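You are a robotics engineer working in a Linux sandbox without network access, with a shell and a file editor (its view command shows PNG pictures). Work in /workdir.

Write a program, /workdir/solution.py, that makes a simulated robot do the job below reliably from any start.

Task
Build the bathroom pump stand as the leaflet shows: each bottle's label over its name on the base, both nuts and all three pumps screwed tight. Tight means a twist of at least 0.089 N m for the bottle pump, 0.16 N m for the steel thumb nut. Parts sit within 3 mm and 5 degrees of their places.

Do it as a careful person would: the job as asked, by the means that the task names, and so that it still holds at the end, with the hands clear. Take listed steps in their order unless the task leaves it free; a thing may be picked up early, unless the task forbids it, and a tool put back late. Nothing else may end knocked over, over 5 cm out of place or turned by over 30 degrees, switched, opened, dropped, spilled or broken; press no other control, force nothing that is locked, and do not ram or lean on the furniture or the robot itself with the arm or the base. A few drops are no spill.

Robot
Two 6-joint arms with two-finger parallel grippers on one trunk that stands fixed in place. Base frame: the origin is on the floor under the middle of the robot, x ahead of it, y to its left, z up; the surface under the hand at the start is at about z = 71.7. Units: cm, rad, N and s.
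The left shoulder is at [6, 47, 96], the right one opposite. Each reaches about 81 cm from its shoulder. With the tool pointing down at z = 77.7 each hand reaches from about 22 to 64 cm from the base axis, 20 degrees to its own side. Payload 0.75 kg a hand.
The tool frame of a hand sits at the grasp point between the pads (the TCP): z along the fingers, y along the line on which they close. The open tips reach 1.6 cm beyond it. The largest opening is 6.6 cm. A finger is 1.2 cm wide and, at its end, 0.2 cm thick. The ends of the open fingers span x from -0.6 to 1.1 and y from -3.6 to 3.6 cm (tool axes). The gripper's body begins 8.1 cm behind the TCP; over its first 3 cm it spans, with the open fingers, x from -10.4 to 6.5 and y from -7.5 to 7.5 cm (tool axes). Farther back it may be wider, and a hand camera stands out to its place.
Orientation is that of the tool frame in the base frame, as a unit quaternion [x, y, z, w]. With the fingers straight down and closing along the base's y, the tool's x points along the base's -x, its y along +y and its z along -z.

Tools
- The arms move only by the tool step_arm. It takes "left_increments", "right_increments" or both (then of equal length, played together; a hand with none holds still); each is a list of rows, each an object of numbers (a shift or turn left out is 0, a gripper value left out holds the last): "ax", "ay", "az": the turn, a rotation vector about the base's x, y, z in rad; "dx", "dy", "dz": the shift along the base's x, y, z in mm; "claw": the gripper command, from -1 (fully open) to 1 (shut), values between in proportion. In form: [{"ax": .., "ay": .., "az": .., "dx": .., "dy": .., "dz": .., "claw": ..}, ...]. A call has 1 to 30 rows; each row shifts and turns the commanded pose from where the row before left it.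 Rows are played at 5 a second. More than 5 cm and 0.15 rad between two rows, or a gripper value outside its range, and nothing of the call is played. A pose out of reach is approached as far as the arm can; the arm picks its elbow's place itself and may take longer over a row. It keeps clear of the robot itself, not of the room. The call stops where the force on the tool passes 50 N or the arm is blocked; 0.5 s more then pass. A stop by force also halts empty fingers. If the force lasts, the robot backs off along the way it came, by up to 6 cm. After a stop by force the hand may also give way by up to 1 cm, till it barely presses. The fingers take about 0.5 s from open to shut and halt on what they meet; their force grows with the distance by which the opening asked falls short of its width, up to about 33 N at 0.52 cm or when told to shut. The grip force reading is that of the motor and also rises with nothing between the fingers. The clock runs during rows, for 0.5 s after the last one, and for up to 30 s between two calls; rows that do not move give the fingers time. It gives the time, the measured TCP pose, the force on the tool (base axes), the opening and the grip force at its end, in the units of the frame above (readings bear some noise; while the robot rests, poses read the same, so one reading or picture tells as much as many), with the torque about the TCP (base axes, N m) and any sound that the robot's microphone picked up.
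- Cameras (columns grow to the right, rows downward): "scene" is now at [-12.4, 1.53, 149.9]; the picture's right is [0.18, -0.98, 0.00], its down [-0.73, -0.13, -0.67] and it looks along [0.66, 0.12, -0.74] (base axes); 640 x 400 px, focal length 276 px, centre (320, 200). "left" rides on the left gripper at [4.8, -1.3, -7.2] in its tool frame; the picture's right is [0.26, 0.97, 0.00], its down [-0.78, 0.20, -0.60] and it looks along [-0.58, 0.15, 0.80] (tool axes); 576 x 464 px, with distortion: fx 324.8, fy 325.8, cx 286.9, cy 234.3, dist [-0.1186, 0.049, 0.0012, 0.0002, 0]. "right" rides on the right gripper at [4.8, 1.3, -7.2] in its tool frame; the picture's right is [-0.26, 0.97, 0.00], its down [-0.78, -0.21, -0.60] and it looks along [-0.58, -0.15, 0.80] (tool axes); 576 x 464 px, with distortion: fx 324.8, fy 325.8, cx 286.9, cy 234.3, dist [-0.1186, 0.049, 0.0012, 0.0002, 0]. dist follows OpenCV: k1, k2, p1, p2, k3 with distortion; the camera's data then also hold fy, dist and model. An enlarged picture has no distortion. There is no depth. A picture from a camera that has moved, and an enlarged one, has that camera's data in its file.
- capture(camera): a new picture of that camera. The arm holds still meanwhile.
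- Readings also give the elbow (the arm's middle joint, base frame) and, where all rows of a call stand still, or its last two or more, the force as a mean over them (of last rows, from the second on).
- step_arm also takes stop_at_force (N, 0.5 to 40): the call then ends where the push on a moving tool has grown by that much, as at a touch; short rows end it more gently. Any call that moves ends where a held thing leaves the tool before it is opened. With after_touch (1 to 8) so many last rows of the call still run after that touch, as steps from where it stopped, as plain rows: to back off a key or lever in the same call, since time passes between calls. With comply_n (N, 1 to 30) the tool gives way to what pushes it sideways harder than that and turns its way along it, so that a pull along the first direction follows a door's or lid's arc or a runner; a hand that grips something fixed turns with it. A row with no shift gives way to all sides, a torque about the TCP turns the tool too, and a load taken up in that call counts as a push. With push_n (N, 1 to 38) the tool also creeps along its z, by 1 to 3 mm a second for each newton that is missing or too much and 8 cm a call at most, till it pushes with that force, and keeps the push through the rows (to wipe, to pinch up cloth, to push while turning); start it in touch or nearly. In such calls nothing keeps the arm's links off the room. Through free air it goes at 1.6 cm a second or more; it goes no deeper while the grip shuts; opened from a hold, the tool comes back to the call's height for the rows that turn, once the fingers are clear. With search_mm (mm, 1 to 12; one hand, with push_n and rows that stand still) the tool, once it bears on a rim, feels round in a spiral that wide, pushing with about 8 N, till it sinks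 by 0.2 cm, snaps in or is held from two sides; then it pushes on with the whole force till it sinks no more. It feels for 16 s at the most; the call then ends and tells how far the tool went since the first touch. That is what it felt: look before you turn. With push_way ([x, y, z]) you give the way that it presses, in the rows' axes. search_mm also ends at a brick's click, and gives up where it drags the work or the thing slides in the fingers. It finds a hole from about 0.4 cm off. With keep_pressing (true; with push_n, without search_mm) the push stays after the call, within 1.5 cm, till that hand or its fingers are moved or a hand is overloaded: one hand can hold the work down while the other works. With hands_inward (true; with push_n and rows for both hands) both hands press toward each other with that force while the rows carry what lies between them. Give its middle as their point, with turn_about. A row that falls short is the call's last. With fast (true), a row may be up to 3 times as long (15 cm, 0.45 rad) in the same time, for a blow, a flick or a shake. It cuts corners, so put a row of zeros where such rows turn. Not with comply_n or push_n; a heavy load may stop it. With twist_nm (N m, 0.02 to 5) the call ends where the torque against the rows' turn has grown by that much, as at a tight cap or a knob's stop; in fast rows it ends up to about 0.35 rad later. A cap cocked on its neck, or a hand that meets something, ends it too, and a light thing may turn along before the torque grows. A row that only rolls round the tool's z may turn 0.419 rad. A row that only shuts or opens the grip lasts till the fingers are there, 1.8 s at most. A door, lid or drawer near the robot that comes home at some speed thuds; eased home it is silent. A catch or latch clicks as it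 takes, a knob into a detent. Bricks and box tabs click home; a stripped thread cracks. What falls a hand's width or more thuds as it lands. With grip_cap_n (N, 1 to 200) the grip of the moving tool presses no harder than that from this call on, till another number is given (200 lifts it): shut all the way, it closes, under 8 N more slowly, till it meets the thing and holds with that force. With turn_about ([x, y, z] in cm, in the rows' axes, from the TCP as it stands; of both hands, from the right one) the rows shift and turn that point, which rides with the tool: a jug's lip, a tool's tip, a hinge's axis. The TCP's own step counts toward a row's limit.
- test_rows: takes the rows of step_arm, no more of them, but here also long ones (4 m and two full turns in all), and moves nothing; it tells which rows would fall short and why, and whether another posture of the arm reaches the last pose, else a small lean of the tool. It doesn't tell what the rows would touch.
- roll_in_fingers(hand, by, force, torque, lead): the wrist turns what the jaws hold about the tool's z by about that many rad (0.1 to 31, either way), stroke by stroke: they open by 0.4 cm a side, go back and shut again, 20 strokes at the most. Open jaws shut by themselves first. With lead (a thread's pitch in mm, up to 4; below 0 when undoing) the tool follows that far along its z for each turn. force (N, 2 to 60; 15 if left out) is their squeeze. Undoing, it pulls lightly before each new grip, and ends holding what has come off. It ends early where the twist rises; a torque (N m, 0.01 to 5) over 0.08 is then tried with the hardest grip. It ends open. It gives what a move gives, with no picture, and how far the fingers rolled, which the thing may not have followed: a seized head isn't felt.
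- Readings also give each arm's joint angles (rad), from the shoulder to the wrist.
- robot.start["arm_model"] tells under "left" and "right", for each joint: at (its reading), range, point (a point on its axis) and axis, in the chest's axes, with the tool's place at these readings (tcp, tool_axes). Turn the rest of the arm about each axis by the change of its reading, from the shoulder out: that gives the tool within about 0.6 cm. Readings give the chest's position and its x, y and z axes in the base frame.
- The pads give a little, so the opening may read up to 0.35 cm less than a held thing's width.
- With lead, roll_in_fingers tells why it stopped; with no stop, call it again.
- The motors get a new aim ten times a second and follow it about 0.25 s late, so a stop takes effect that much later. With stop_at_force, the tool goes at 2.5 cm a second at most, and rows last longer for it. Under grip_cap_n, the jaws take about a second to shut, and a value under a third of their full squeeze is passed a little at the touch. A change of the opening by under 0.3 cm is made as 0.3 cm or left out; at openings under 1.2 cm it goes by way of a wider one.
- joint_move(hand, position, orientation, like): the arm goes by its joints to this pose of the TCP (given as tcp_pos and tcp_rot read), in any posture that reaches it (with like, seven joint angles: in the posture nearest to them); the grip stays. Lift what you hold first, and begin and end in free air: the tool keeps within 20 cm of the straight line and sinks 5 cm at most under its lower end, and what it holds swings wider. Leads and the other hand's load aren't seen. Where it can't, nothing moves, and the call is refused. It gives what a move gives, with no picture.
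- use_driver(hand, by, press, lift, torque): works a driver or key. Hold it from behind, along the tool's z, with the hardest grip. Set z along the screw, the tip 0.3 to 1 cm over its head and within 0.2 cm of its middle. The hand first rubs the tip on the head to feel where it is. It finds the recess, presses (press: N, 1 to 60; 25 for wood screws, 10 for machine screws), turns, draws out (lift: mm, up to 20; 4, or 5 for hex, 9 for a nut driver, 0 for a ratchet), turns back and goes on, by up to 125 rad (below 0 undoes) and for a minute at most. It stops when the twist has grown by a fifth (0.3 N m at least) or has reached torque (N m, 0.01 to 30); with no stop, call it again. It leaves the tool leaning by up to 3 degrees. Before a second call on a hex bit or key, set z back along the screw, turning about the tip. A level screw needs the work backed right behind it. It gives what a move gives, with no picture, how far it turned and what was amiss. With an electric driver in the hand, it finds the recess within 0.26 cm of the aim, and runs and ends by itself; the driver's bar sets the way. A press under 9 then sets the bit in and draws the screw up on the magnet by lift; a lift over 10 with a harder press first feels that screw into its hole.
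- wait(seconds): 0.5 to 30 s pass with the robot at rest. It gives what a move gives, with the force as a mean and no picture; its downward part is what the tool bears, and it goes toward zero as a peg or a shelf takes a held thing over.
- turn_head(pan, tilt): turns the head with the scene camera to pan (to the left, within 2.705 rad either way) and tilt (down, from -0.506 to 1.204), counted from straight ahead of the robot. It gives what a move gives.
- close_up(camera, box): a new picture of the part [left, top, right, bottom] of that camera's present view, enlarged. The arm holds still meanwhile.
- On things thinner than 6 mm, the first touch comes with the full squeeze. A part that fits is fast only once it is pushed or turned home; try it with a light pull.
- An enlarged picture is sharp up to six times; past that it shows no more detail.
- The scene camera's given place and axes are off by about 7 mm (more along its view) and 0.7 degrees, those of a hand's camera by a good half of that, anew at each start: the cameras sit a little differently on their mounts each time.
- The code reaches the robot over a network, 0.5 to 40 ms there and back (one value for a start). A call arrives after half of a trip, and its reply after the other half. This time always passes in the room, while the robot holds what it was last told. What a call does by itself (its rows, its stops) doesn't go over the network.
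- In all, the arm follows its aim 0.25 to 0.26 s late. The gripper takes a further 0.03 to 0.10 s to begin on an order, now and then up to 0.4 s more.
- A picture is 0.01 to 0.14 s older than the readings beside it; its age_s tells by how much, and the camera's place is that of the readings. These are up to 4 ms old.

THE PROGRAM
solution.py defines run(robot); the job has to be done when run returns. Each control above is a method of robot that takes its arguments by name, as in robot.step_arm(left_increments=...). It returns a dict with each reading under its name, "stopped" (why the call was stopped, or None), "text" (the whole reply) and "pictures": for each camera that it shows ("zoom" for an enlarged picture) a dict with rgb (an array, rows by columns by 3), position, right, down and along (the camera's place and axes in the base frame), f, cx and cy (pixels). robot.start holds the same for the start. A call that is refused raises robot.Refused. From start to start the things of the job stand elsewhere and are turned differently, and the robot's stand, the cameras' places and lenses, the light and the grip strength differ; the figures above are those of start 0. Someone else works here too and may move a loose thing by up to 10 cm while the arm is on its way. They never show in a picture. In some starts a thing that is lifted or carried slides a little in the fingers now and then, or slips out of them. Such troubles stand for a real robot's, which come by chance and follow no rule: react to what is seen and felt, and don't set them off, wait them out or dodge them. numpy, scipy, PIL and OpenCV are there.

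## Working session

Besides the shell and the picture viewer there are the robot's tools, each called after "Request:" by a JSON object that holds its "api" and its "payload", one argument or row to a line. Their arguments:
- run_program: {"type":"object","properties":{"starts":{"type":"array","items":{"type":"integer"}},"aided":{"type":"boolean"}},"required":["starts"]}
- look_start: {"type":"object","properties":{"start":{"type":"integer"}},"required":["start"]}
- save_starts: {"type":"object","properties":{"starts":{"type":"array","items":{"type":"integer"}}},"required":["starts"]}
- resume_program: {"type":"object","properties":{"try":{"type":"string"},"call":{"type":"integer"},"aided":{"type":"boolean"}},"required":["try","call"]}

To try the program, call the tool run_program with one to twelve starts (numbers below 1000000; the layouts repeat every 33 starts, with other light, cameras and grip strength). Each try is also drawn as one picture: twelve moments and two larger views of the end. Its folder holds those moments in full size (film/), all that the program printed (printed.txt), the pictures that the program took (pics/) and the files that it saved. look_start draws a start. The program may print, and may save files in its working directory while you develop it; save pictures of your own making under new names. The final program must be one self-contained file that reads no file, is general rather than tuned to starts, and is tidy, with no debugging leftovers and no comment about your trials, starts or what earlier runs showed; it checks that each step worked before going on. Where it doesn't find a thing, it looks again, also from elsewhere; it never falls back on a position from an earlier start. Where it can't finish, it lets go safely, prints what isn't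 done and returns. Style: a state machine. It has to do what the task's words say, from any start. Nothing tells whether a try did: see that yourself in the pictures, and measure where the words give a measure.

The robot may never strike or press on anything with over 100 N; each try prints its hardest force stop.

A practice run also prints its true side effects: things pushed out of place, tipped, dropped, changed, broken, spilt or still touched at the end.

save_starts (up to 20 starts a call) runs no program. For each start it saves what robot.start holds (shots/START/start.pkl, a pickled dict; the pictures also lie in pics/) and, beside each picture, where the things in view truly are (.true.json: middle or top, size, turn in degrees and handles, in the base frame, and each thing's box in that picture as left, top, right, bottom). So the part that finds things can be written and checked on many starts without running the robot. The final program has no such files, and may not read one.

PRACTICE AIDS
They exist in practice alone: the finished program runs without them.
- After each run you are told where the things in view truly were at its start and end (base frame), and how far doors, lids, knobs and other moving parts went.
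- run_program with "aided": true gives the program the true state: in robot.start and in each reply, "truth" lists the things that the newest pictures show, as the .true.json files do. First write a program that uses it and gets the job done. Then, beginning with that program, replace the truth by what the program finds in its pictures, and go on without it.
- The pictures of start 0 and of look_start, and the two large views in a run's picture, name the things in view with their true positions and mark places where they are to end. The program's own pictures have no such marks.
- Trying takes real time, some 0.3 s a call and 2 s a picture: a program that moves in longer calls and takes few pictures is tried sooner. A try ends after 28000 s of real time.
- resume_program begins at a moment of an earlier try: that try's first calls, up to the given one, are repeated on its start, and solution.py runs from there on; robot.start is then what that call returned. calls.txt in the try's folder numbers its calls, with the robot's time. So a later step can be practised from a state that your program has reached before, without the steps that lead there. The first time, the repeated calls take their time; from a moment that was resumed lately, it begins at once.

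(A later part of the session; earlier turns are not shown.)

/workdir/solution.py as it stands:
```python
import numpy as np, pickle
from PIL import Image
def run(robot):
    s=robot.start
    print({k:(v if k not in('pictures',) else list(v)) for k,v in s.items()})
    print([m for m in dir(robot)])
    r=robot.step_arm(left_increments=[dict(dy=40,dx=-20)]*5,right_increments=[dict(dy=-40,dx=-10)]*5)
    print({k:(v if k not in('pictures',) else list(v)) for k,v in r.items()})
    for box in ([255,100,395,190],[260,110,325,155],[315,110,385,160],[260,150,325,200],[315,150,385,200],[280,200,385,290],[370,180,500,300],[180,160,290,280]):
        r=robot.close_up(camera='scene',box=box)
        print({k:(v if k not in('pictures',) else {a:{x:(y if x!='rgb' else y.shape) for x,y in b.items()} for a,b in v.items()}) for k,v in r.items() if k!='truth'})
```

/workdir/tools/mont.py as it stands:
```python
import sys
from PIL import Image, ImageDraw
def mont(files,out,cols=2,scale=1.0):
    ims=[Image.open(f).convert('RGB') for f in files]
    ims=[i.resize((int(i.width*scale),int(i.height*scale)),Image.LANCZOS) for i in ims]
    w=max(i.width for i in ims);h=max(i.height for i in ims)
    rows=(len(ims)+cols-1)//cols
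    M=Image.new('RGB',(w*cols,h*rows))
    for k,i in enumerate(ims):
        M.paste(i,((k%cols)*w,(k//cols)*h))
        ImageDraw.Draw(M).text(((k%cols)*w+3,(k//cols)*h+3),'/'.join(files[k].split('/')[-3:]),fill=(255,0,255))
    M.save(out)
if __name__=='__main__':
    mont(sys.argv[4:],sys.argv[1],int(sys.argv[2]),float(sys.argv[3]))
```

View /workdir/v/a.png

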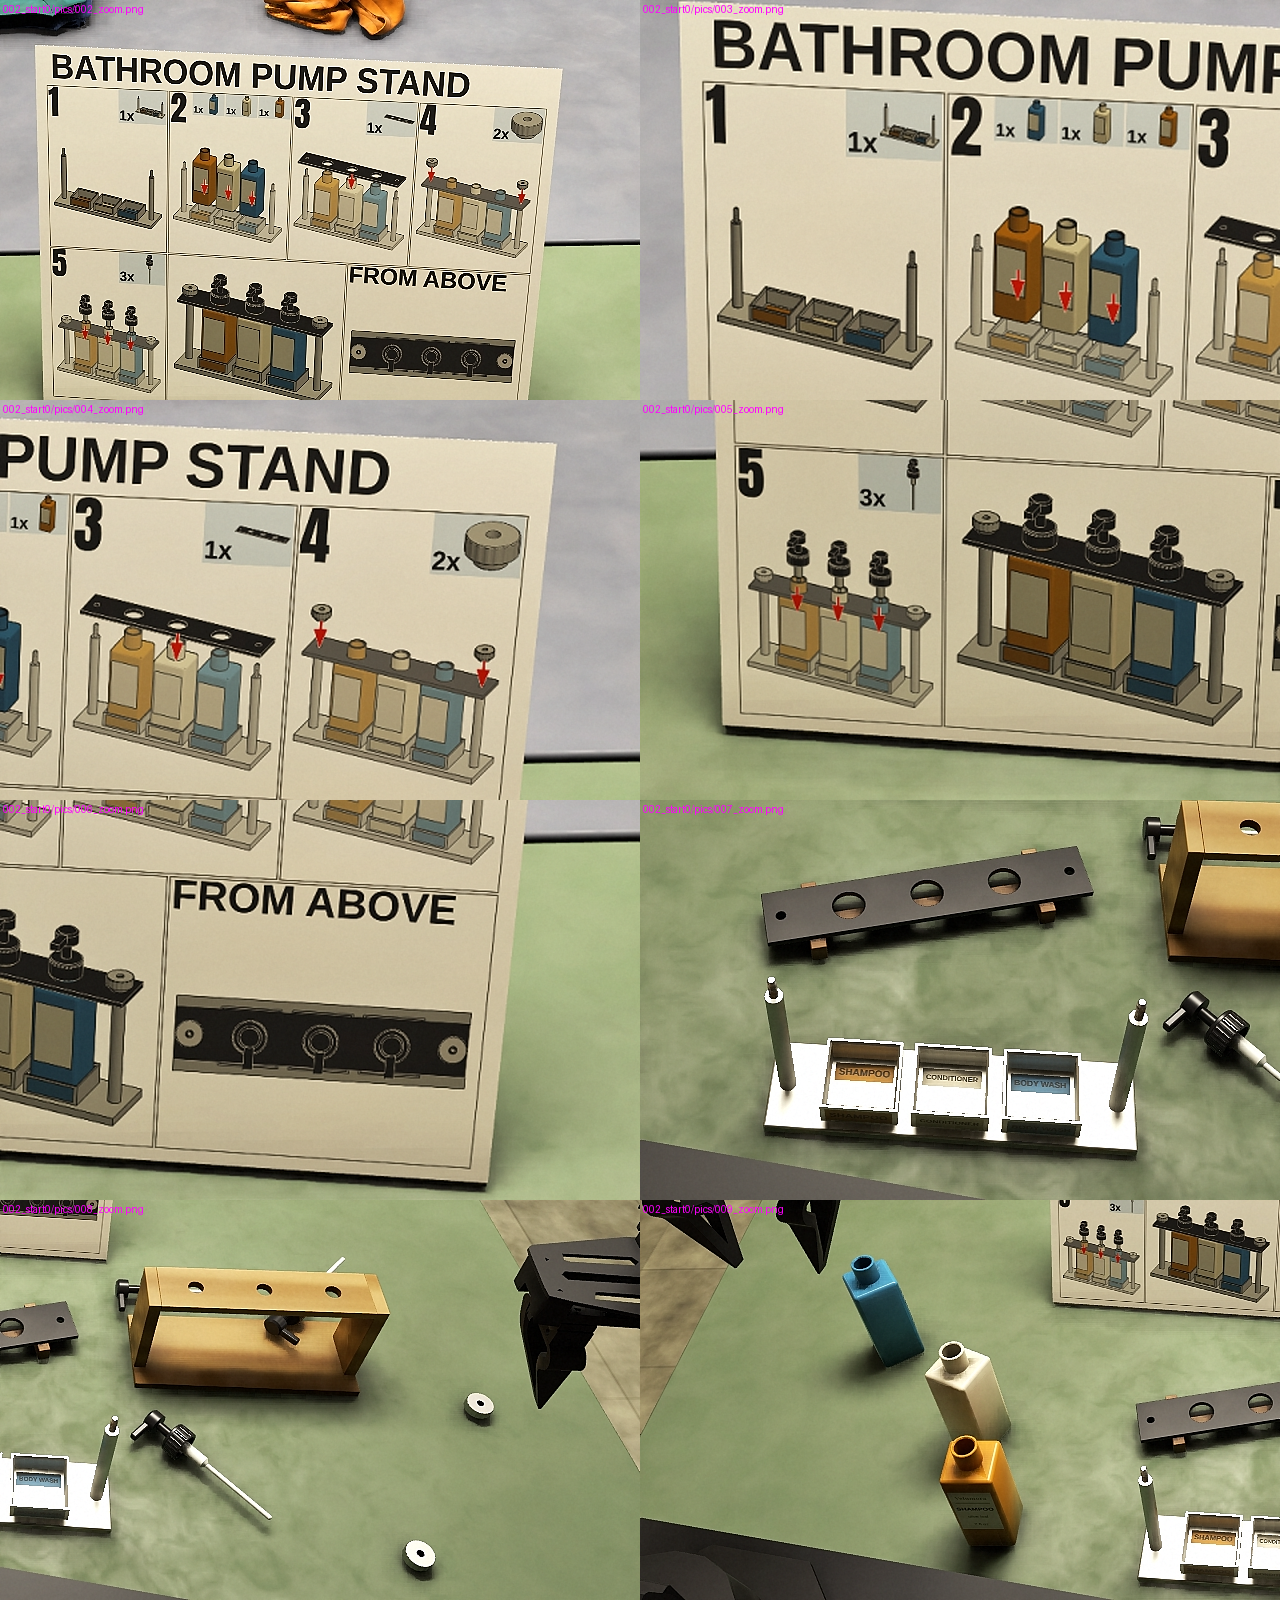

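```bash
cd /workdir; cat > tools/lay.py <<'EOF'
import json,glob,sys
for s in range(int(sys.argv[1]),int(sys.argv[2])):
    th={}
    for c in ('scene','left','right'):
        for t in json.load(open(f'shots/{s}/pics/000_{c}.true.json'))['things']:
            th[(t['name'],tuple(t['centre']))]=t
    print('start',s)
    ab={'pump stand base':'base','square shampoo bottle':'sh','square conditioner bottle':'co','square body wash bottle':'bw','collar plate':'pl','bottle pump':'pu','steel thumb nut':'nut','wooden pump holder':'hold','wooden plate rest':'rest','pump stand leaflet':'leaf'}
    print('  '+'; '.join(f"{ab.get(t['name'],t['name'])} {t['centre'][0]:.0f},{t['centre'][1]:.0f},{t['centre'][2]} y{t['yaw']:.0f}"+(f" T{t['tilt']}" if t['tilt'] else '') for t in th.values() if t['name']!='wooden plate rest'))
    if s<3: print('   ',set((ab[t['name']],tuple(t['size'])) for t in th.values()))
EOF
python3 tools/lay.py 0 20; python3 tools/mont.py v/a.png 3 0.8 shots/{1,2,3,4,5,6,7,8,9,10,11,12}/pics/000_scene.png
```

```text
start 0
  base 30,7,78.6 y-84; sh 28,34,78.4 y-80; co 38,40,78.4 y166; bw 48,54,78.4 y44; pl 46,12,73.5 y-69; pu 58,-26,74.0 y-126 T90; pu 56,-12,73.1 y-173 T90; pu 35,-14,73.1 y141 T90; nut 47,-41,72.4 y93; nut 30,-32,72.4 y-94; hold 50,-18,77.1 y-82; leaf 69,18,84.9 y-85
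    {('bw', (4.6, 4.6, 13.4)), ('hold', (22.4, 9.0, 10.8)), ('pu', (3.0, 4.4, 14.2)), ('rest', (19.2, 6.4, 1.6)), ('pl', (25.6, 4.8, 0.5)), ('co', (4.6, 4.6, 13.4)), ('leaf', (42.0, 19.3, 26.5)), ('nut', (2.4, 2.4, 1.4)), ('sh', (4.6, 4.6, 13.4)), ('base', (25.6, 6.8, 13.8))}
start 1
  base 28,16,77.9 y90; sh 50,47,77.7 y113; co 38,15,77.7 y85; bw 33,36,77.7 y-136; pl 47,3,72.9 y-85; pu 29,-20,72.9 y95 T98; pu 33,-1,72.3 y37 T90; pu 24,-7,72.3 y-175 T90; nut 53,-13,71.7 y59; nut 30,-21,71.7 y-4; hold 52,-28,76.4 y-89; leaf 66,13,84.3 y-88
    {('bw', (4.6, 4.6, 13.4)), ('hold', (22.4, 9.0, 10.8)), ('pu', (3.0, 4.4, 14.2)), ('rest', (19.2, 6.4, 1.6)), ('pl', (25.6, 4.8, 0.5)), ('co', (4.6, 4.6, 13.4)), ('leaf', (42.0, 19.3, 26.5)), ('nut', (2.4, 2.4, 1.4)), ('sh', (4.6, 4.6, 13.4)), ('base', (25.6, 6.8, 13.8))}
start 2
  base 35,0,78.6 y-76; sh 57,28,78.4 y-92; co 34,20,78.4 y-53; bw 45,19,78.4 y-22; pl 55,-3,73.6 y-81; pu 39,-18,73.2 y-19 T90; pu 31,-42,73.2 y30 T90; pu 49,-52,73.2 y-50 T90; nut 52,-20,72.4 y55; nut 29,-55,72.4 y-160; hold 44,-42,82.9 y75 T90; leaf 73,-15,85.0 y-109
    {('bw', (4.6, 4.6, 13.4)), ('hold', (22.4, 9.0, 10.8)), ('pu', (3.0, 4.4, 14.2)), ('rest', (19.2, 6.4, 1.6)), ('pl', (25.6, 4.8, 0.5)), ('co', (4.6, 4.6, 13.4)), ('leaf', (42.0, 19.3, 26.5)), ('nut', (2.4, 2.4, 1.4)), ('sh', (4.6, 4.6, 13.4)), ('base', (25.6, 6.8, 13.8))}
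start 3
  base 34,17,79.4 y-70; sh 72,28,79.1 y80; co 56,22,79.1 y-113; bw 46,44,79.1 y170; pl 52,4,74.3 y-97; pu 42,-13,73.7 y136 T90; pu 35,-27,73.7 y83 T90; pu 35,-17,73.7 y143 T90; nut 33,-18,73.1 y45; nut 39,-43,73.1 y39; hold 48,-28,77.8 y-97; leaf 70,-5,85.7 y-88
start 4
  base 34,8,78.5 y72; sh 43,28,78.2 y125; co 51,39,78.2 y150; bw 34,37,78.2 y-92; pl 54,10,73.4 y-76; pu 40,4,73.0 y137 T90; pu 57,-7,73.1 y74 T91; pu 38,-3,73.0 y64 T90; nut 52,-44,72.2 y97; nut 51,-7,72.2 y141; hold 61,-21,76.9 y-76
start 5
  base 27,-4,79.5 y-86; sh 44,43,79.3 y11; co 39,14,79.3 y34; bw 41,22,79.3 y8; pl 53,3,74.4 y-69; pu 38,-12,73.9 y68 T90; pu 33,-38,73.9 y3 T90; pu 33,-31,74.1 y50 T90; nut 56,-47,73.3 y109; nut 58,-14,73.3 y-55; hold 50,-30,78.0 y-88; leaf 72,-8,85.9 y-87
start 6
  base 41,-4,79.4 y-87; sh 29,12,79.1 y56; co 26,23,79.1 y-148; bw 30,33,79.1 y99; pl 55,8,74.3 y-90; pu 47,-28,73.6 y135 T84; pu 51,-47,73.7 y170 T90; pu 43,-43,73.7 y116 T90; nut 60,-13,73.1 y75; nut 41,-38,73.1 y-99; hold 57,-33,77.8 y-84; leaf 76,13,85.7 y-83
start 7
  base 39,9,78.8 y106; sh 58,48,78.6 y130; co 35,28,78.6 y65; bw 44,29,78.6 y31; pl 58,9,73.8 y-90; pu 68,-22,73.4 y145 T90; pu 42,-22,73.4 y60 T90; pu 50,-32,73.2 y-87 T90; nut 50,-1,72.6 y-82; nut 32,-16,72.6 y-101; leaf 80,16,85.2 y-81
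start 8
  base 44,19,79.8 y-105; sh 72,33,79.5 y91; co 58,56,79.5 y-135; bw 58,32,79.5 y47; pl 53,-3,74.7 y-96; pu 31,-4,74.1 y79 T90; pu 52,-50,74.1 y-33 T90; pu 58,-18,74.3 y-45 T90; nut 57,-14,73.5 y-94; nut 26,-1,73.5 y-178; hold 48,-34,78.2 y-96; leaf 73,-5,86.1 y-96
start 9
  base 38,7,78.2 y-79; sh 57,27,78.0 y-91; co 36,29,78.0 y21; bw 51,56,78.0 y169; pl 58,5,73.2 y-92; pu 58,-32,72.8 y28 T90; pu 43,-20,72.8 y39 T90; pu 47,-29,72.8 y-86 T90; nut 27,-34,72.0 y63; nut 30,-11,72.0 y60; hold 52,-28,76.7 y-95
start 10
  base 32,15,78.1 y77; sh 60,6,77.8 y73; co 52,44,77.8 y12; bw 57,32,77.8 y20; pl 47,8,73.0 y-68; pu 34,-12,72.6 y-166 T90; pu 32,-37,72.6 y56 T90; nut 44,-21,71.8 y4; nut 37,-24,71.8 y34; hold 54,-31,76.5 y-95
start 11
  base 33,-3,79.9 y129; sh 25,19,79.7 y-178; co 37,46,79.7 y-69; bw 24,26,79.7 y29; pl 49,4,74.8 y-65; pu 45,-39,74.2 y-127 T90; pu 70,-34,74.2 y-42 T90; pu 50,-13,74.0 y-82 T87; nut 45,-17,73.7 y-36; nut 40,-27,73.7 y-48; leaf 67,19,86.2 y-76; hold 60,-28,78.4 y-96
start 12
  base 37,5,78.6 y-96; sh 53,40,78.4 y-52; co 24,25,78.4 y110; bw 39,33,78.4 y-154; pl 48,2,73.5 y-96; pu 34,-18,73.2 y105 T90; pu 33,-58,73.2 y142 T90; pu 29,-18,73.2 y-87 T90; nut 46,-28,72.4 y162; nut 36,-22,72.4 y114; leaf 63,-24,84.9 y-99; hold 28,-44,82.9 y91 T90
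start 13
  base 32,4,79.3 y-92; sh 46,33,79.1 y-156; co 31,38,79.1 y-158; bw 33,30,79.1 y113; pl 44,4,74.2 y-80; pu 50,-18,74.7 y10 T90; pu 40,-18,73.9 y-94 T90; pu 42,-33,74.7 y168 T90; nut 23,1,73.1 y151; nut 31,-15,73.1 y55; hold 46,-22,77.8 y-80; leaf 65,2,85.7 y-74
start 14
  base 30,10,79.6 y95; sh 24,30,79.4 y-6; co 41,48,79.4 y86; bw 43,25,79.4 y-119; pl 43,5,74.5 y-68; pu 40,-25,74.0 y-143 T84; pu 37,-12,75.5 y-21 T100; pu 42,-18,75.0 y-175 T90; nut 37,-18,73.4 y152; nut 36,-6,73.4 y-22; hold 44,-23,78.1 y-97; leaf 69,7,85.9 y-87
start 15
  base 25,19,78.1 y128; sh 35,64,77.9 y-173; co 37,50,73.5 y-50 T90; bw 46,31,74.9 y-149 T107; pl 41,30,73.0 y-59; pu 45,-13,73.5 y169 T90; pu 42,-27,72.6 y165 T89; pu 55,-25,72.6 y-45 T90; nut 47,11,71.9 y114; nut 59,12,71.9 y-106; leaf 62,33,84.4 y-59; hold 49,-12,76.6 y-78
start 16
  base 26,13,79.2 y-114; sh 23,62,79.0 y-80; co 34,36,79.0 y-70; bw 47,57,79.0 y-17; pl 50,18,74.1 y-81; pu 34,-23,73.8 y52 T90; pu 35,-12,73.8 y179 T90; nut 61,-22,73.0 y-140; nut 36,-40,73.0 y-71; hold 52,-17,77.7 y-78; leaf 70,19,85.6 y-82
start 17
  base 41,9,78.1 y-79; sh 49,28,77.9 y119; co 34,34,77.9 y29; bw 48,42,77.9 y167; pl 54,11,73.0 y-79; pu 39,-13,72.7 y1 T90; pu 58,-26,73.5 y-98 T90; pu 48,4,72.7 y163 T90; nut 28,5,71.9 y-24; nut 70,-30,71.9 y-113; hold 52,-25,76.6 y-74; leaf 69,18,84.5 y-80
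start 18
  base 37,-9,78.2 y-101; sh 26,16,78.0 y-89; co 53,43,78.0 y126; bw 52,26,78.0 y104; pl 50,7,73.1 y-96; pu 62,-18,73.6 y-40 T90; pu 47,-42,72.5 y-152 T90; pu 69,-21,72.5 y59 T81; nut 37,-38,72.0 y-149; hold 60,-28,76.7 y-74; leaf 72,8,84.6 y-74
start 19
  base 36,21,78.8 y-104; sh 48,23,78.6 y103; co 50,38,78.6 y98; bw 48,47,78.6 y92; pl 49,-1,73.7 y-83; pu 59,-25,73.1 y79 T90; pu 27,-2,73.3 y145 T90; pu 35,-14,73.3 y13 T90; nut 33,-21,72.6 y47; nut 29,-6,72.6 y-164; hold 53,-35,83.1 y99 T90; leaf 68,1,85.1 y-81
```

View /workdir/v/a.png

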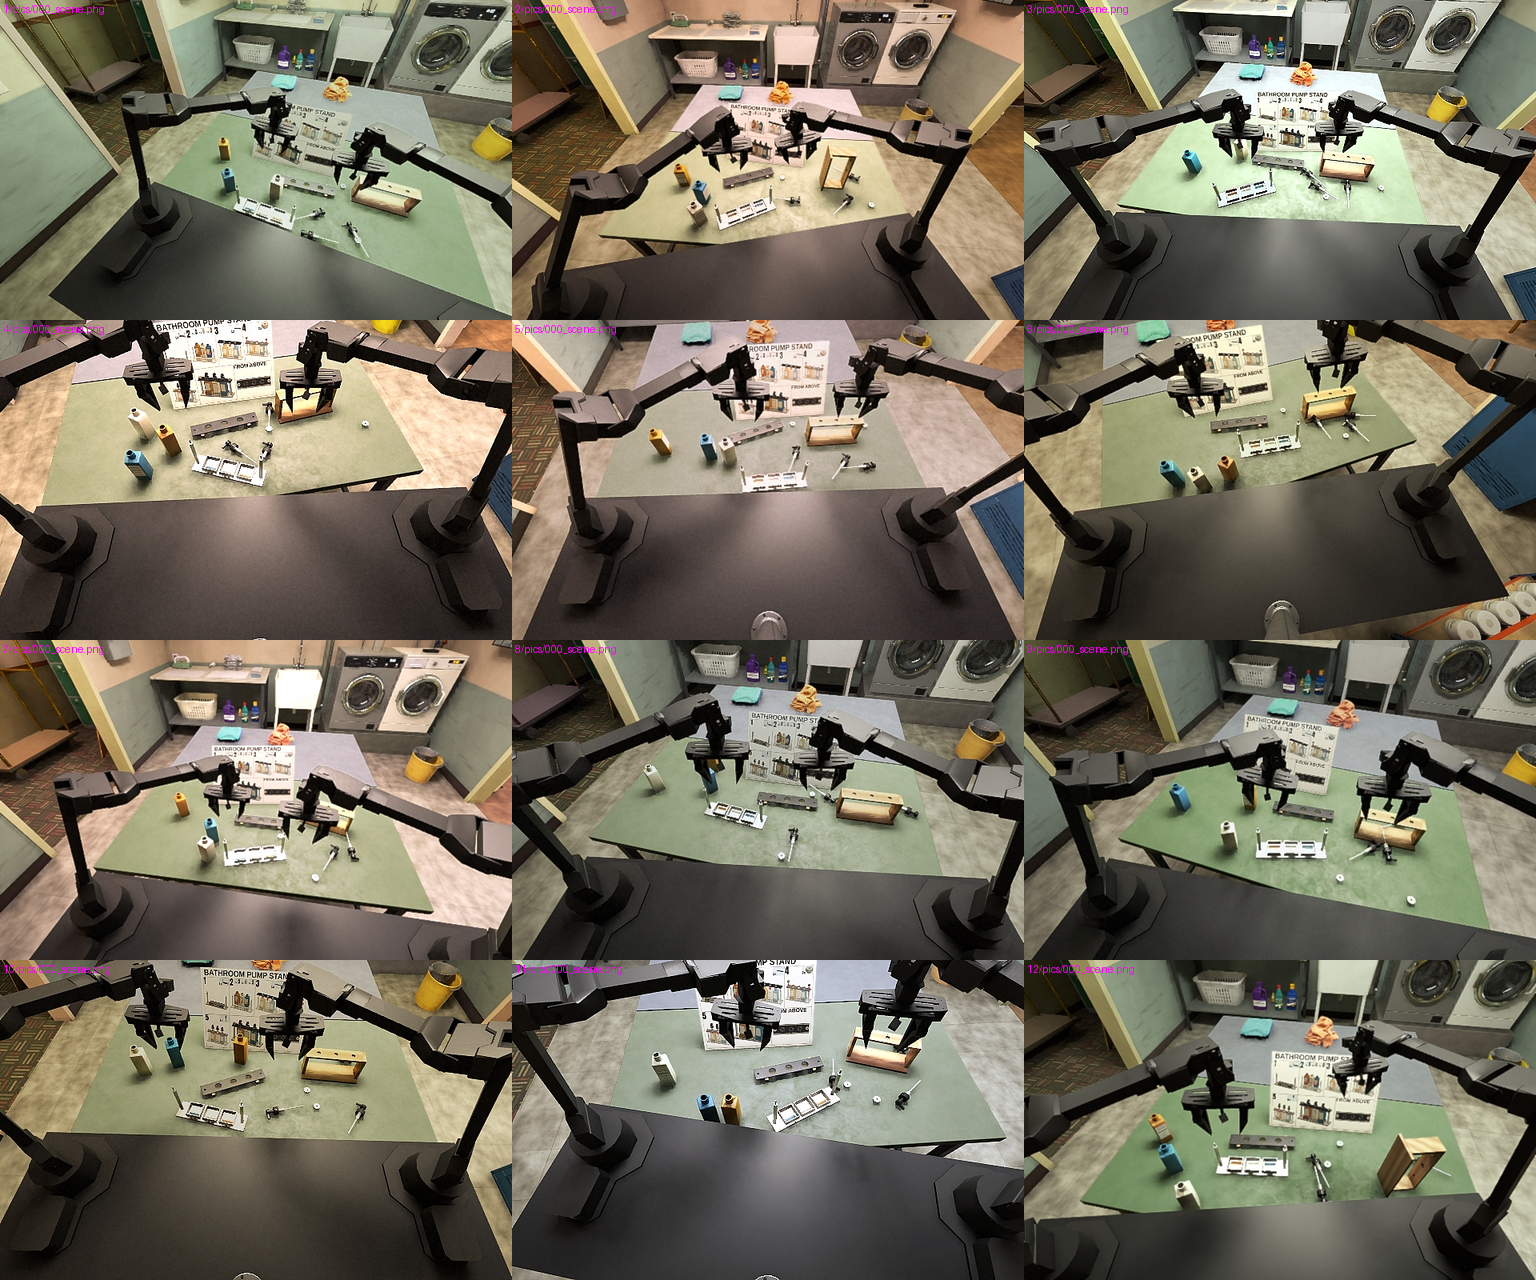

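```bash
cd /workdir; mkdir -p dev
cat > dev/base0.py <<'EOF'
import numpy as np, pickle, time, cv2
from scipy.spatial.transform import Rotation as Rot
np.set_printoptions(precision=3,suppress=True,linewidth=200)
class Rec:
    def __init__(s,robot):
        s.r=robot; s.log=[('start',{},robot.start)]; s.last=robot.start; s.Refused=robot.Refused; s.start=robot.start
    def __getattr__(s,name):
        def f(**kw):
            t=time.time()
            r=getattr(s.r,name)(**kw)
            r['real']=time.time()-t
            s.log.append((name,kw,r))
            if 'left_tcp_pos' in r: s.last=r
            else: r['reading']={k:v for k,v in s.last.items() if k not in('pictures','text')}
            return r
        return f
    def save(s):
        pickle.dump(s.log,open('log.pkl','wb'))
DOWN=np.diag([-1.,1,-1])
def rz(a): return Rot.from_rotvec([0,0,a]).as_matrix()
def ry(a): return Rot.from_rotvec([0,a,0]).as_matrix()
def rx(a): return Rot.from_rotvec([a,0,0]).as_matrix()
class Arm:
    def __init__(s,R,side):
        s.R=R;s.side=side
        s.p,s.M=s.read()
    def read(s):
        r=s.R.last
        return np.array(r[s.side+'_tcp_pos']),Rot.from_quat(r[s.side+'_tcp_rot']).as_matrix()
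    def rows(s,p,M,step=4.,turn=0.14,claw=None):
        d=np.array(p,float)-s.p; w=Rot.from_matrix(M@s.M.T).as_rotvec()
        n=max(1,int(np.ceil(max(np.linalg.norm(d)/step,np.linalg.norm(w)/turn))))
        row=dict(dx=d[0]*10/n,dy=d[1]*10/n,dz=d[2]*10/n,ax=w[0]/n,ay=w[1]/n,az=w[2]/n)
        row={k:float(v) for k,v in row.items()}
        if claw is not None: row['claw']=claw
        s.p=np.array(p,float);s.M=M
        return [row]*n
    def go(s,p,M=None,step=4.,turn=0.14,claw=None,**kw):
        rows=s.rows(p,s.M if M is None else M,step,turn,claw)
        for i in range(0,len(rows),30):
            r=s.R.step_arm(**{s.side+'_increments':rows[i:i+30]},**kw)
            if r['stopped']: print('STOP',r['stopped']);break
        return r
    def claw(s,c,**kw):
        return s.R.step_arm(**{s.side+'_increments':[dict(claw=c)]},**kw)
    def err(s):
        p,M=s.read()
        return p-s.p,np.degrees(Rot.from_matrix(M@s.M.T).as_rotvec())
EOF
cat > dev/e1.py <<'EOF'
def run(robot):
    R=Rec(robot); L=Arm(R,'left'); Q=Arm(R,'right')
    try:
        Q.go([40,-22,100],rz(np.pi/2)@DOWN); print(Q.err())
        L.go([35,10,100],DOWN); print(L.err())
        R.capture(camera='scene')
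        R.close_up(camera='scene',box=[240,110,400,210])
        R.close_up(camera='scene',box=[370,130,530,230])
        L.go([35,10,100],rz(-np.pi/2)@DOWN); print(L.err())
        R.capture(camera='left')
        Q.go([30,-15,100],rz(np.pi/2)@ry(-0.5)@DOWN); print(Q.err())
        R.capture(camera='right')
        L.go([35,10,100],DOWN); print(L.err())
        R.capture(camera='right')
        for i in range(6):
            L.go(L.p+[0.1,0,0]); print('small',L.err())
        for i in range(6):
            L.go(L.p+[0,0,-0.1]); print('small',L.err())
        for i in range(6):
            L.go(L.p+[0,0.1,0]); print('small',L.err())
        r=R.wait(seconds=2); print(L.err())
        for c in (0,1,-1):
            r=L.claw(c); print(r['left_gripper_width'])
            R.capture(camera='left')
        print([(l[0],round(l[2].get('real',0),2)) for l in R.log])
    finally:
        R.save()
EOF
cat dev/base0.py dev/e1.py > solution.py
```

```text
(no output)
```

Request:
{"api": "run_program", "payload": {
  "starts": [0]
}}

```text
start 0: the program ran to its end; ended at 31 s after 36 calls; force stops 0; side effects: none; picture: runs/003_start0/film.png
truly, at the start (base frame, cm): pump stand base middle [29.8, 7.2, 78.6], turned -84.0 degrees; square shampoo bottle middle [28.3, 34.5, 78.4], turned -80.0 degrees; square conditioner bottle middle [38.4, 39.9, 78.4], turned 166.0 degrees; square body wash bottle middle [48.0, 53.6, 78.4], turned 44.0 degrees; collar plate middle [45.9, 11.8, 73.5], turned -69.0 degrees; bottle pump middle [57.9, -25.5, 74.0], turned -126.0 degrees; bottle pump middle [56.2, -11.7, 73.1], turned -173.0 degrees; bottle pump middle [35.0, -13.7, 73.1], turned 141.0 degrees; steel thumb nut middle [47.4, -40.6, 72.4], turned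 93.0 degrees; steel thumb nut middle [30.1, -32.4, 72.4], turned -94.0 degrees; wooden pump holder middle [50.1, -17.8, 77.1], turned -82.0 degrees; wooden plate rest middle [45.9, 11.8, 72.5], turned -69.0 degrees; pump stand leaflet middle [68.9, 18.4, 84.9], turned -85.0 degrees
truly, at the end (base frame, cm): pump stand base middle [29.8, 7.2, 78.6], turned -84.0 degrees; square shampoo bottle middle [28.3, 34.5, 78.4], turned -80.0 degrees; square conditioner bottle middle [38.4, 39.9, 78.4], turned 166.0 degrees; square body wash bottle middle [48.0, 53.6, 78.4], turned 44.0 degrees; collar plate middle [45.9, 11.8, 73.5], turned -69.0 degrees; bottle pump middle [57.9, -25.5, 74.0], turned -126.0 degrees; bottle pump middle [56.2, -11.7, 73.1], turned -173.0 degrees; bottle pump middle [35.0, -13.7, 73.1], turned 141.0 degrees; steel thumb nut middle [47.4, -40.6, 72.4], turned 93.0 degrees; steel thumb nut middle [30.1, -32.4, 72.4], turned -94.0 degrees; wooden plate rest middle [45.9, 11.8, 72.5], turned -69.0 degrees; wooden pump holder middle [50.1, -17.8, 77.1], turned -82.0 degrees; pump stand leaflet middle [68.9, 18.4, 84.9], turned -85.0 degrees
(array([ 0.04,  0.23, -0.22]), array([-0.081,  2.188, -0.162]))
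(array([-0.05,  0.32, -0.17]), array([ 0.458,  0.115, -0.344]))
(array([-0.38,  0.07, -0.17]), array([0.324, 1.459, 0.162]))
(array([ 0.25, -0.06, -0.01]), array([-0.654,  1.965,  0.167]))
(array([ 0.12,  0.24, -0.27]), array([ 0.688,  0.229, -0.115]))
small (array([ 0.08,  0.23, -0.28]), array([ 0.573, -0.115,  0.   ]))
small (array([-0.02,  0.23, -0.28]), array([ 0.573, -0.115,  0.   ]))
small (array([-0.12,  0.24, -0.28]), array([0.573, 0.   , 0.   ]))
small (array([-0.22,  0.24, -0.28]), array([0.573, 0.   , 0.   ]))
small (array([-0.23,  0.14, -0.19]), array([ 0.458, -0.115,  0.   ]))
small (array([-0.33,  0.14, -0.16]), array([ 0.458, -0.115,  0.   ]))
small (array([-0.27,  0.07, -0.09]), array([ 0.458, -0.115, -0.115]))
small (array([-0.24,  0.03,  0.01]), array([ 0.458, -0.229, -0.115]))
small (array([-0.22, -0.03,  0.09]), array([ 0.229, -0.458, -0.115]))
small (array([-0.2 , -0.05,  0.18]), array([ 0.229, -0.458, -0.115]))
small (array([-0.11, -0.11,  0.28]), array([ 0.   , -0.573, -0.115]))
small (array([-0.09, -0.14,  0.38]), array([-0.115, -0.573, -0.115]))
small (array([-0.14, -0.18,  0.16]), array([ 0.115, -0.458, -0.115]))
small (array([-0.14, -0.28,  0.16]), array([ 0.115, -0.458, -0.115]))
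small (array([-0.19, -0.3 , -0.03]), array([ 0.229, -0.344, -0.229]))
small (array([-0.21, -0.21, -0.32]), array([ 0.573, -0.115, -0.229]))
small (array([-0.22, -0.29, -0.39]), array([ 0.573, -0.115, -0.229]))
small (array([-0.22, -0.26, -0.66]), array([ 0.802,  0.115, -0.229]))
(array([-0.22, -0.26, -0.67]), array([ 0.802,  0.115, -0.229]))
3.31
0.0
6.55
[('start', 0), ('step_arm', 1.82), ('step_arm', 0.99), ('capture', 0.64), ('close_up', 0.52), ('close_up', 0.56), ('step_arm', 1.78), ('capture', 0.79), ('step_arm', 0.86), ('capture', 1.16), ('step_arm', 1.91), ('capture', 1.03), ('step_arm', 0.46), ('step_arm', 0.46), ('step_arm', 0.46), ('step_arm', 0.45), ('step_arm', 2.18), ('step_arm', 0.47), ('step_arm', 0.46), ('step_arm', 0.62), ('step_arm', 0.49), ('step_arm', 0.45), ('step_arm', 0.46), ('step_arm', 0.44), ('step_arm', 0.46), ('step_arm', 0.47), ('step_arm', 0.65), ('step_arm', 0.47), ('step_arm', 0.47), ('step_arm', 0.47), ('wait', 1.4), ('step_arm', 0.76), ('capture', 0.67), ('step_arm', 0.54), ('capture', 0.69), ('step_arm', 0.72), ('capture', 0.66)]
```

```bash
cd /workdir; ls runs/003_start0 runs/003_start0/pics; python3 tools/mont.py v/a.png 3 0.9 $(ls runs/003_start0/pics/*.png | grep -v 000_); find / -name log.pkl 2>/dev/null
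```

```text
runs/003_start0:
calls.txt
film
film.png
log.pkl
pics
printed.txt
solution.py

runs/003_start0/pics:
000_left.json
000_left.png
000_right.json
000_right.png
000_scene.json
000_scene.png
003_scene.json
003_scene.png
004_zoom.json
004_zoom.png
005_zoom.json
005_zoom.png
007_left.json
007_left.png
009_right.json
009_right.png
012_right.json
012_right.png
036_left.json
036_left.png
038_left.json
038_left.png
040_left.json
040_left.png
/workdir/runs/003_start0/log.pkl
```

View /workdir/v/a.png

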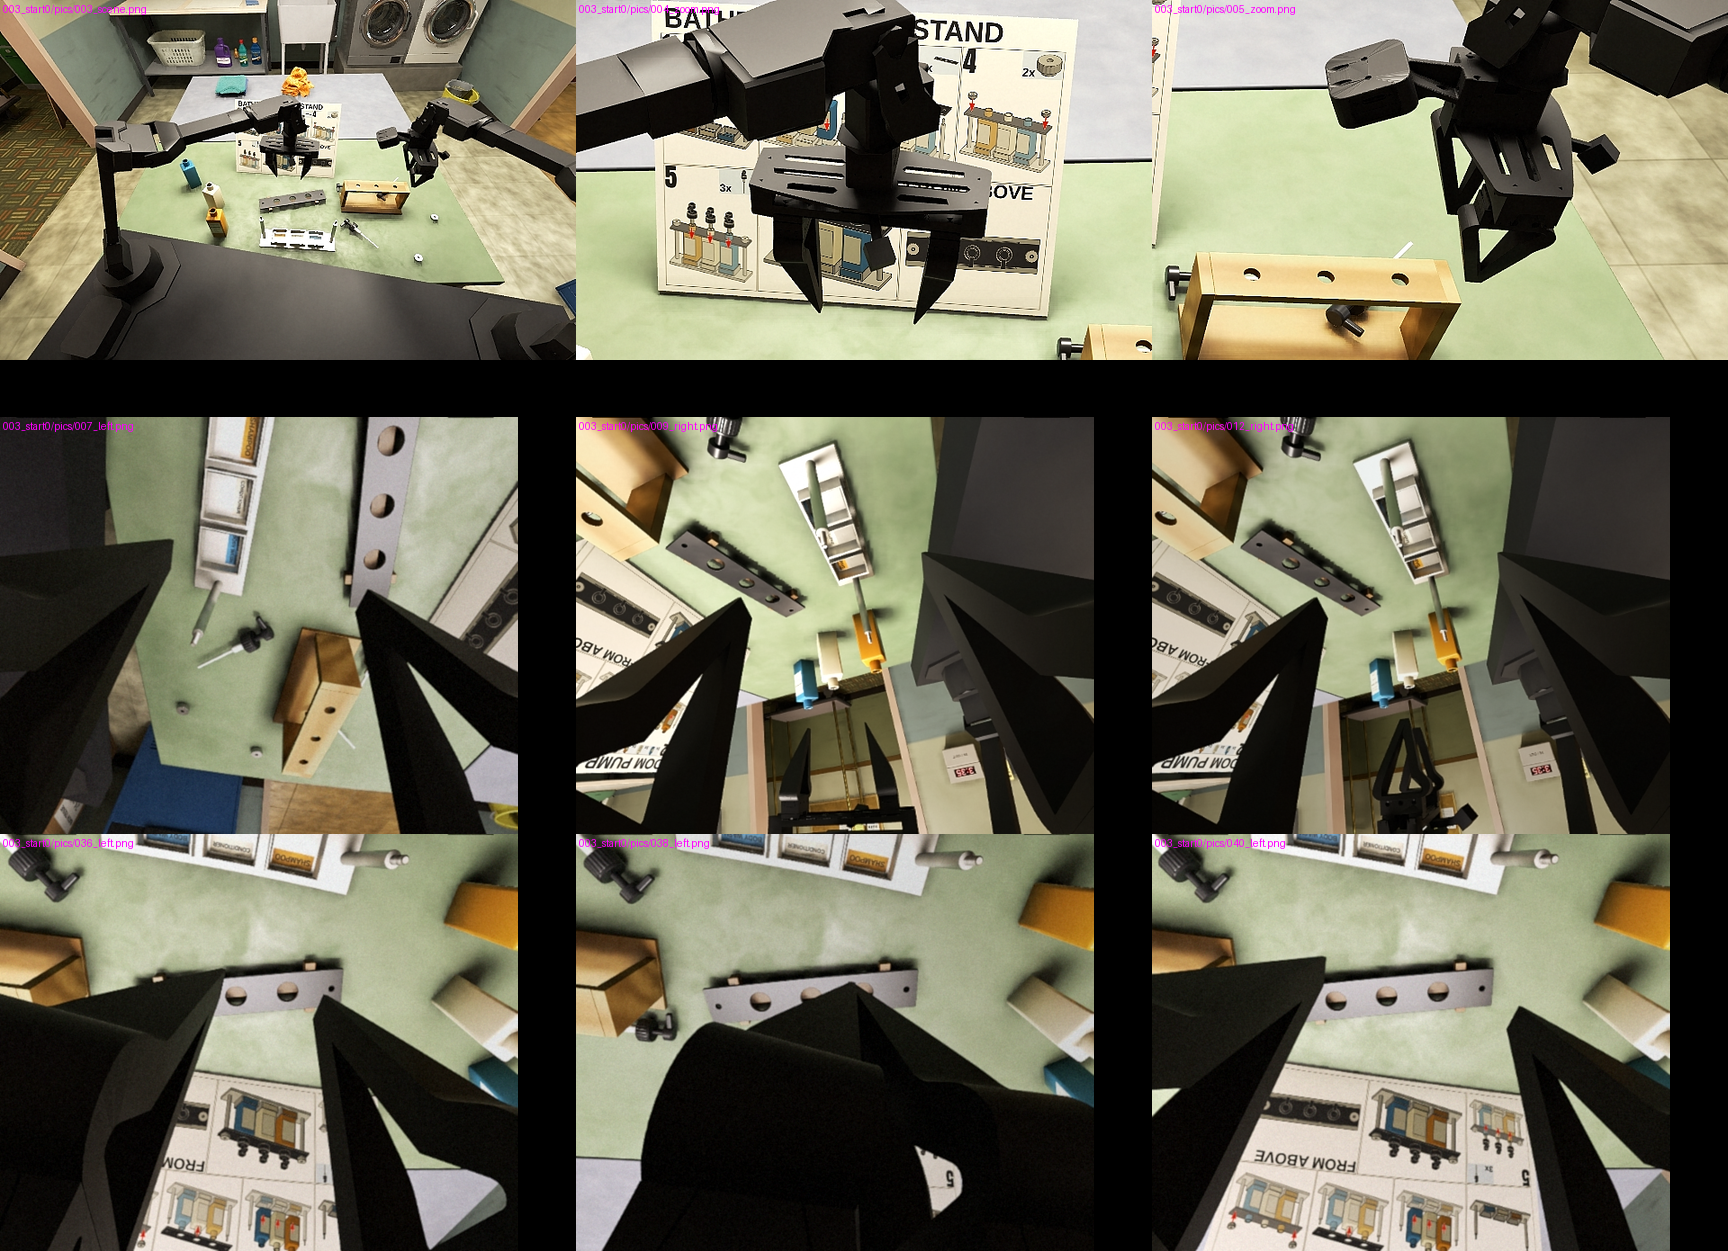

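```bash
cd /workdir; python3 - <<'EOF'
import pickle,numpy as np
np.set_printoptions(precision=3,suppress=True,linewidth=200)
L=pickle.load(open('runs/003_start0/log.pkl','rb'))
for n,kw,r in L:
    if n in('step_arm','wait') :
        k=list(kw)[0]; s='left' if 'right' not in k else 'right'
        row=kw[k][0] if n=='step_arm' else {}
        print(n,s,{a:round(b,2) for a,b in row.items() if abs(b)>1e-6},r['clock'],r[s+'_tcp_pos'],r[s+'_joint angles'],r[s+'_wrist_force'])
print(L[-2][2]['text']); print(L[-1][2]['text'])
print([k for k in L[-8][2]]); print(L[30][2]['text'])
EOF
cat runs/003_start0/calls.txt | tail -32 | tr '\n' ';'
```

```text
step_arm right {'dx': 5.87, 'dy': -7.93, 'dz': -0.62, 'ax': 0.0, 'ay': 0.0, 'az': 0.13} 3.0 [40.04, -21.77, 99.78] [0.628, 0.251, 0.0, 1.447, 0.019, 1.475, -0.941] [4.1, 4.2, -1.2]
step_arm left {'dx': -10.72, 'dy': -31.8, 'dz': -8.18, 'ax': -0.0, 'ay': -0.0} 4.5 [34.95, 10.32, 99.83] [0.904, 0.391, 0.0, 1.234, -0.003, 1.524, 0.899] [-9.0, 11.2, -5.1]
step_arm left {'az': -0.13} 7.6 [34.62, 10.07, 99.83] [0.904, 0.4, 0.0, 1.222, 0.016, 1.539, -0.665] [-7.2, 8.5, -2.4]
step_arm right {'dx': -25.0, 'dy': 17.5, 'ax': 0.12} 9.0 [30.25, -15.06, 99.99] [0.737, -0.037, 0.0, 1.899, 0.452, 1.009, -1.023] [6.3, 5.9, 1.6]
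step_arm left {'az': 0.13} 12.0 [35.12, 10.24, 99.73] [0.902, 0.4, 0.0, 1.225, -0.005, 1.529, 0.901] [-4.0, 7.3, -3.0]
step_arm left {'dx': 1.0} 12.8 [35.18, 10.23, 99.72] [0.902, 0.4, 0.0, 1.225, -0.007, 1.525, 0.902] [0.0, 1.1, -0.3]
step_arm left {'dx': 1.0} 13.5 [35.18, 10.23, 99.72] [0.902, 0.4, 0.0, 1.225, -0.007, 1.525, 0.902] [-2.7, 5.1, -3.6]
step_arm left {'dx': 1.0} 14.3 [35.18, 10.24, 99.72] [0.902, 0.4, 0.0, 1.225, -0.007, 1.525, 0.902] [-6.6, 8.4, -4.6]
step_arm left {'dx': 1.0} 15.0 [35.18, 10.24, 99.72] [0.902, 0.4, 0.0, 1.225, -0.007, 1.525, 0.902] [-6.7, 8.9, -3.1]
step_arm left {'dx': 1.0} 15.8 [35.27, 10.14, 99.81] [0.902, 0.401, 0.0, 1.218, -0.007, 1.527, 0.902] [-10.2, 11.4, -5.0]
step_arm left {'dx': 1.0} 16.5 [35.27, 10.14, 99.84] [0.902, 0.401, 0.0, 1.218, -0.007, 1.527, 0.902] [-9.1, 11.8, -4.7]
step_arm left {'dz': -1.0} 17.2 [35.33, 10.07, 99.81] [0.902, 0.405, 0.0, 1.215, -0.007, 1.527, 0.901] [-8.8, 10.8, -4.3]
step_arm left {'dz': -1.0} 18.0 [35.36, 10.03, 99.81] [0.902, 0.405, 0.0, 1.215, -0.007, 1.525, 0.901] [-4.1, 4.5, -0.9]
step_arm left {'dz': -1.0} 18.8 [35.38, 9.97, 99.79] [0.902, 0.405, 0.0, 1.215, -0.007, 1.522, 0.901] [-0.4, 0.2, 1.9]
step_arm left {'dz': -1.0} 19.5 [35.4, 9.95, 99.78] [0.902, 0.405, 0.0, 1.215, -0.007, 1.52, 0.901] [-3.3, 2.2, 1.4]
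step_arm left {'dz': -1.0} 20.2 [35.49, 9.89, 99.78] [0.902, 0.405, 0.0, 1.215, -0.007, 1.515, 0.901] [1.0, -2.0, 4.6]
step_arm left {'dz': -1.0} 21.0 [35.51, 9.86, 99.78] [0.902, 0.405, 0.0, 1.215, -0.007, 1.513, 0.901] [0.4, -1.8, 4.7]
step_arm left {'dy': 1.0} 21.7 [35.46, 9.92, 99.56] [0.902, 0.405, 0.0, 1.222, -0.007, 1.511, 0.901] [2.8, -3.4, 4.0]
step_arm left {'dy': 1.0} 22.5 [35.46, 9.92, 99.56] [0.902, 0.405, 0.0, 1.222, -0.007, 1.511, 0.901] [3.4, -5.1, 4.5]
step_arm left {'dy': 1.0} 23.2 [35.41, 10.0, 99.37] [0.902, 0.405, 0.0, 1.229, -0.007, 1.508, 0.899] [4.5, -6.6, 2.6]
step_arm left {'dy': 1.0} 24.0 [35.39, 10.19, 99.08] [0.901, 0.405, 0.0, 1.237, -0.007, 1.504, 0.897] [5.4, -8.6, 3.7]
step_arm left {'dy': 1.0} 24.7 [35.38, 10.21, 99.01] [0.901, 0.405, 0.0, 1.239, -0.007, 1.504, 0.895] [6.5, -9.7, 2.8]
step_arm left {'dy': 1.0} 25.5 [35.38, 10.34, 98.74] [0.899, 0.405, 0.0, 1.248, -0.007, 1.499, 0.895] [8.3, -11.8, 4.0]
wait left {} 28.0 [35.38, 10.34, 98.73] [0.899, 0.405, 0.0, 1.248, -0.007, 1.499, 0.895] [8.0, -12.7, 2.3]
step_arm left {} 28.9 [35.41, 10.37, 98.73] [0.899, 0.405, 0.0, 1.248, -0.009, 1.499, 0.895] [4.7, -7.6, 1.2]
step_arm left {'claw': 1} 29.9 [35.38, 10.43, 98.73] [0.897, 0.405, 0.0, 1.25, -0.005, 1.503, 0.892] [2.9, -4.5, -1.7]
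step_arm left {'claw': -1} 31.1 [35.42, 10.46, 98.74] [0.897, 0.405, 0.0, 1.248, -0.009, 1.503, 0.892] [3.4, -5.1, -1.3]
clock: 31.1
left_tcp_pos: [35.42, 10.46, 98.74]
left_tcp_rot: [0.003, 1.0, 0.009, -0.001]
left_wrist_force: [3.4, -5.1, -1.3]
left_mean force: [1.91, -3.24, -1.15]
left_wrist_torque: [-0.11, 0.01, 0.07]
left_gripper_width: 6.55
left_grip_force: 0.1
left_joint angles: [0.897, 0.405, 0.0, 1.248, -0.009, 1.503, 0.892]
left_elbow: [16.8, 33.51, 121.21]
right_tcp_pos: [30.21, -14.96, 99.99]
right_tcp_rot: [-0.683, 0.688, 0.186, 0.161]
right_wrist_force: [5.3, 6.2, 1.2]
right_mean force: [6.3, 5.75, 0.88]
right_wrist_torque: [-0.12, 0.05, -0.02]
right_gripper_width: 6.59
right_grip_force: 0.0
right_joint angles: [0.737, -0.037, 0.0, 1.899, 0.459, 1.007, -1.023]
right_elbow: [9.61, -43.71, 126.2]
left joints allow a turn about the tool's z of: [3.84, -2.094]
chest position: [-0.02, -0.01, 96.02]
chest axes: [[1.0, 0.0, 0.0], [0.0, 1.0, 0.0], [0.0, 0.0, 1.0]]
head pan, tilt: [0.183, 0.834]
taken
['stopped', 'text', 'clock', 'left_tcp_pos', 'left_tcp_rot', 'left_wrist_force', 'left_wrist_torque', 'left_gripper_width', 'left_grip_force', 'left_joint angles', 'left_elbow', 'right_tcp_pos', 'right_tcp_rot', 'right_wrist_force', 'right_wrist_torque', 'right_gripper_width', 'right_grip_force', 'right_joint angles', 'right_elbow', "left joints allow a turn about the tool's z of", 'chest position', 'chest axes', 'head pan, tilt', 'pictures', 'real']
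clock: 28.0
left_tcp_pos: [35.38, 10.34, 98.73]
left_tcp_rot: [0.002, 1.0, 0.007, -0.001]
left_wrist_force: [8.0, -12.7, 2.3]
left_mean force: [8.04, -11.57, 2.83]
left_wrist_torque: [0.1, 0.1, 0.11]
left_gripper_width: 6.59
left_grip_force: 0.1
left_joint angles: [0.899, 0.405, 0.0, 1.248, -0.007, 1.499, 0.895]
left_elbow: [16.8, 33.51, 121.21]
right_tcp_pos: [30.21, -14.96, 99.99]
right_tcp_rot: [-0.683, 0.688, 0.186, 0.161]
right_wrist_force: [6.1, 6.1, 0.3]
right_mean force: [6.26, 5.95, 1.2]
right_wrist_torque: [-0.14, 0.1, -0.03]
right_gripper_width: 6.59
right_grip_force: 0.1
right_joint angles: [0.737, -0.037, 0.0, 1.899, 0.459, 1.007, -1.023]
right_elbow: [9.61, -43.71, 126.2]
chest position: [-0.02, -0.01, 96.02]
chest axes: [[1.0, 0.0, 0.0], [0.0, 1.0, 0.0], [0.0, 0.0, 1.0]]
head pan, tilt: [0.183, 0.834]
5 4.6 s close_up;6 7.6 s step_arm;7 7.6 s capture;8 9.0 s step_arm;9 9.0 s capture;10 12.0 s step_arm;11 12.0 s capture;12 12.8 s step_arm;13 13.5 s step_arm;14 14.3 s step_arm;15 15.0 s step_arm;16 15.8 s step_arm;17 16.5 s step_arm;18 17.2 s step_arm;19 18.0 s step_arm;20 18.8 s step_arm;21 19.5 s step_arm;22 20.2 s step_arm;23 21.0 s step_arm;24 21.7 s step_arm;25 22.5 s step_arm;26 23.2 s step_arm;27 24.0 s step_arm;28 24.7 s step_arm;29 25.5 s step_arm;30 28.0 s wait;31 28.9 s step_arm;32 29.0 s capture;33 29.9 s step_arm;34 30.0 s capture;35 31.1 s step_arm;36 31.2 s capture;
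```

```bash
cd /workdir; cat >> dev/base0.py <<'EOF'
def cam_in_tool(R,side):
    r=R.start; pc=r['pictures'][side]
    p=np.array(r[side+'_tcp_pos']);M=Rot.from_quat(r[side+'_tcp_rot']).as_matrix()
    C=np.array([pc['right'],pc['down'],pc['along']]).T
    return M.T@(pc['position']-p),M.T@C
def look(R,A,target,M,dist,px=(288,125)):
    c,C=cam_in_tool(R,A.side)
    d=C@np.array([(px[0]-287)/325,(px[1]-234)/325,1]); d/=np.linalg.norm(d)
    return np.array(target)-M@(c+d*dist)
def ori(yaw,pitch=0,roll=0):
    return rz(np.radians(yaw))@ry(-np.radians(pitch))@rx(np.radians(roll))@DOWN
EOF
cat > dev/e2.py <<'EOF'
def run(robot):
    R=Rec(robot); L=Arm(R,'left'); Q=Arm(R,'right')
    try:
        L.go([25,55,105]); Q.go([25,-55,105])
        for box in ([280,225,387,292],[280,190,387,257],[355,225,462,292],[190,170,297,237],[190,205,297,272],[365,185,472,252],[410,230,517,297]):
            R.close_up(camera='scene',box=box)
        def shot(A,t,M,dist,zoom=True,px=(288,125),half=100):
            p=look(R,A,t,M,dist,px)
            A.go(p,M); R.wait(seconds=0.5)
            print(A.side,p,A.err())
            R.capture(camera=A.side)
            if zoom: R.close_up(camera=A.side,box=[px[0]-half*1.24,px[1]-half,px[0]+half*1.24,px[1]+half])
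        B=[29.8,7.2,75]
        for yaw,pitch,roll in ((6,-15,0),(6,15,0),(6,-40,0),(-40,0,0),(-84,0,0),(-84,25,0),(-130,0,0),(-174,0,0),(-174,25,0),(-174,-20,0),(6,0,-25),(50,0,-15)):
            shot(L,B,ori(yaw,pitch,roll),36,half=120)
        L.go([30,30,105],ori(0))
        for yaw,pitch in ((0,-15),(10,30),(-60,30)):
            shot(L,[28.3,34.5,80],ori(yaw,pitch),26)
        L.go([30,30,105],ori(0))
        shot(L,[45.9,11.8,73.5],ori(20,-10),32,half=120)
        shot(L,[45.9,11.8,73.5],ori(-60,20),32,half=120)
        L.go([25,55,105],ori(0))
        for yaw,pitch in ((50,-15),(50,30),(140,-15),(0,0)):
            shot(Q,[35,-13.7,73.1],ori(yaw,pitch),28)
        for yaw,pitch in ((0,-15),(0,35)):
            shot(Q,[30.1,-32.4,72.4],ori(yaw,pitch),18,half=50)
        Q.go([30,-30,105],ori(0))
        for yaw,pitch,roll in ((6,0,25),(50,0,0),(96,0,0),(96,25,0),(140,0,0),(180,0,-20)):
            shot(Q,B,ori(yaw,pitch,roll),36,half=120)
    finally:
        R.save()
EOF
cat dev/base0.py dev/e2.py > solution.py
```

```text
(no output)
```

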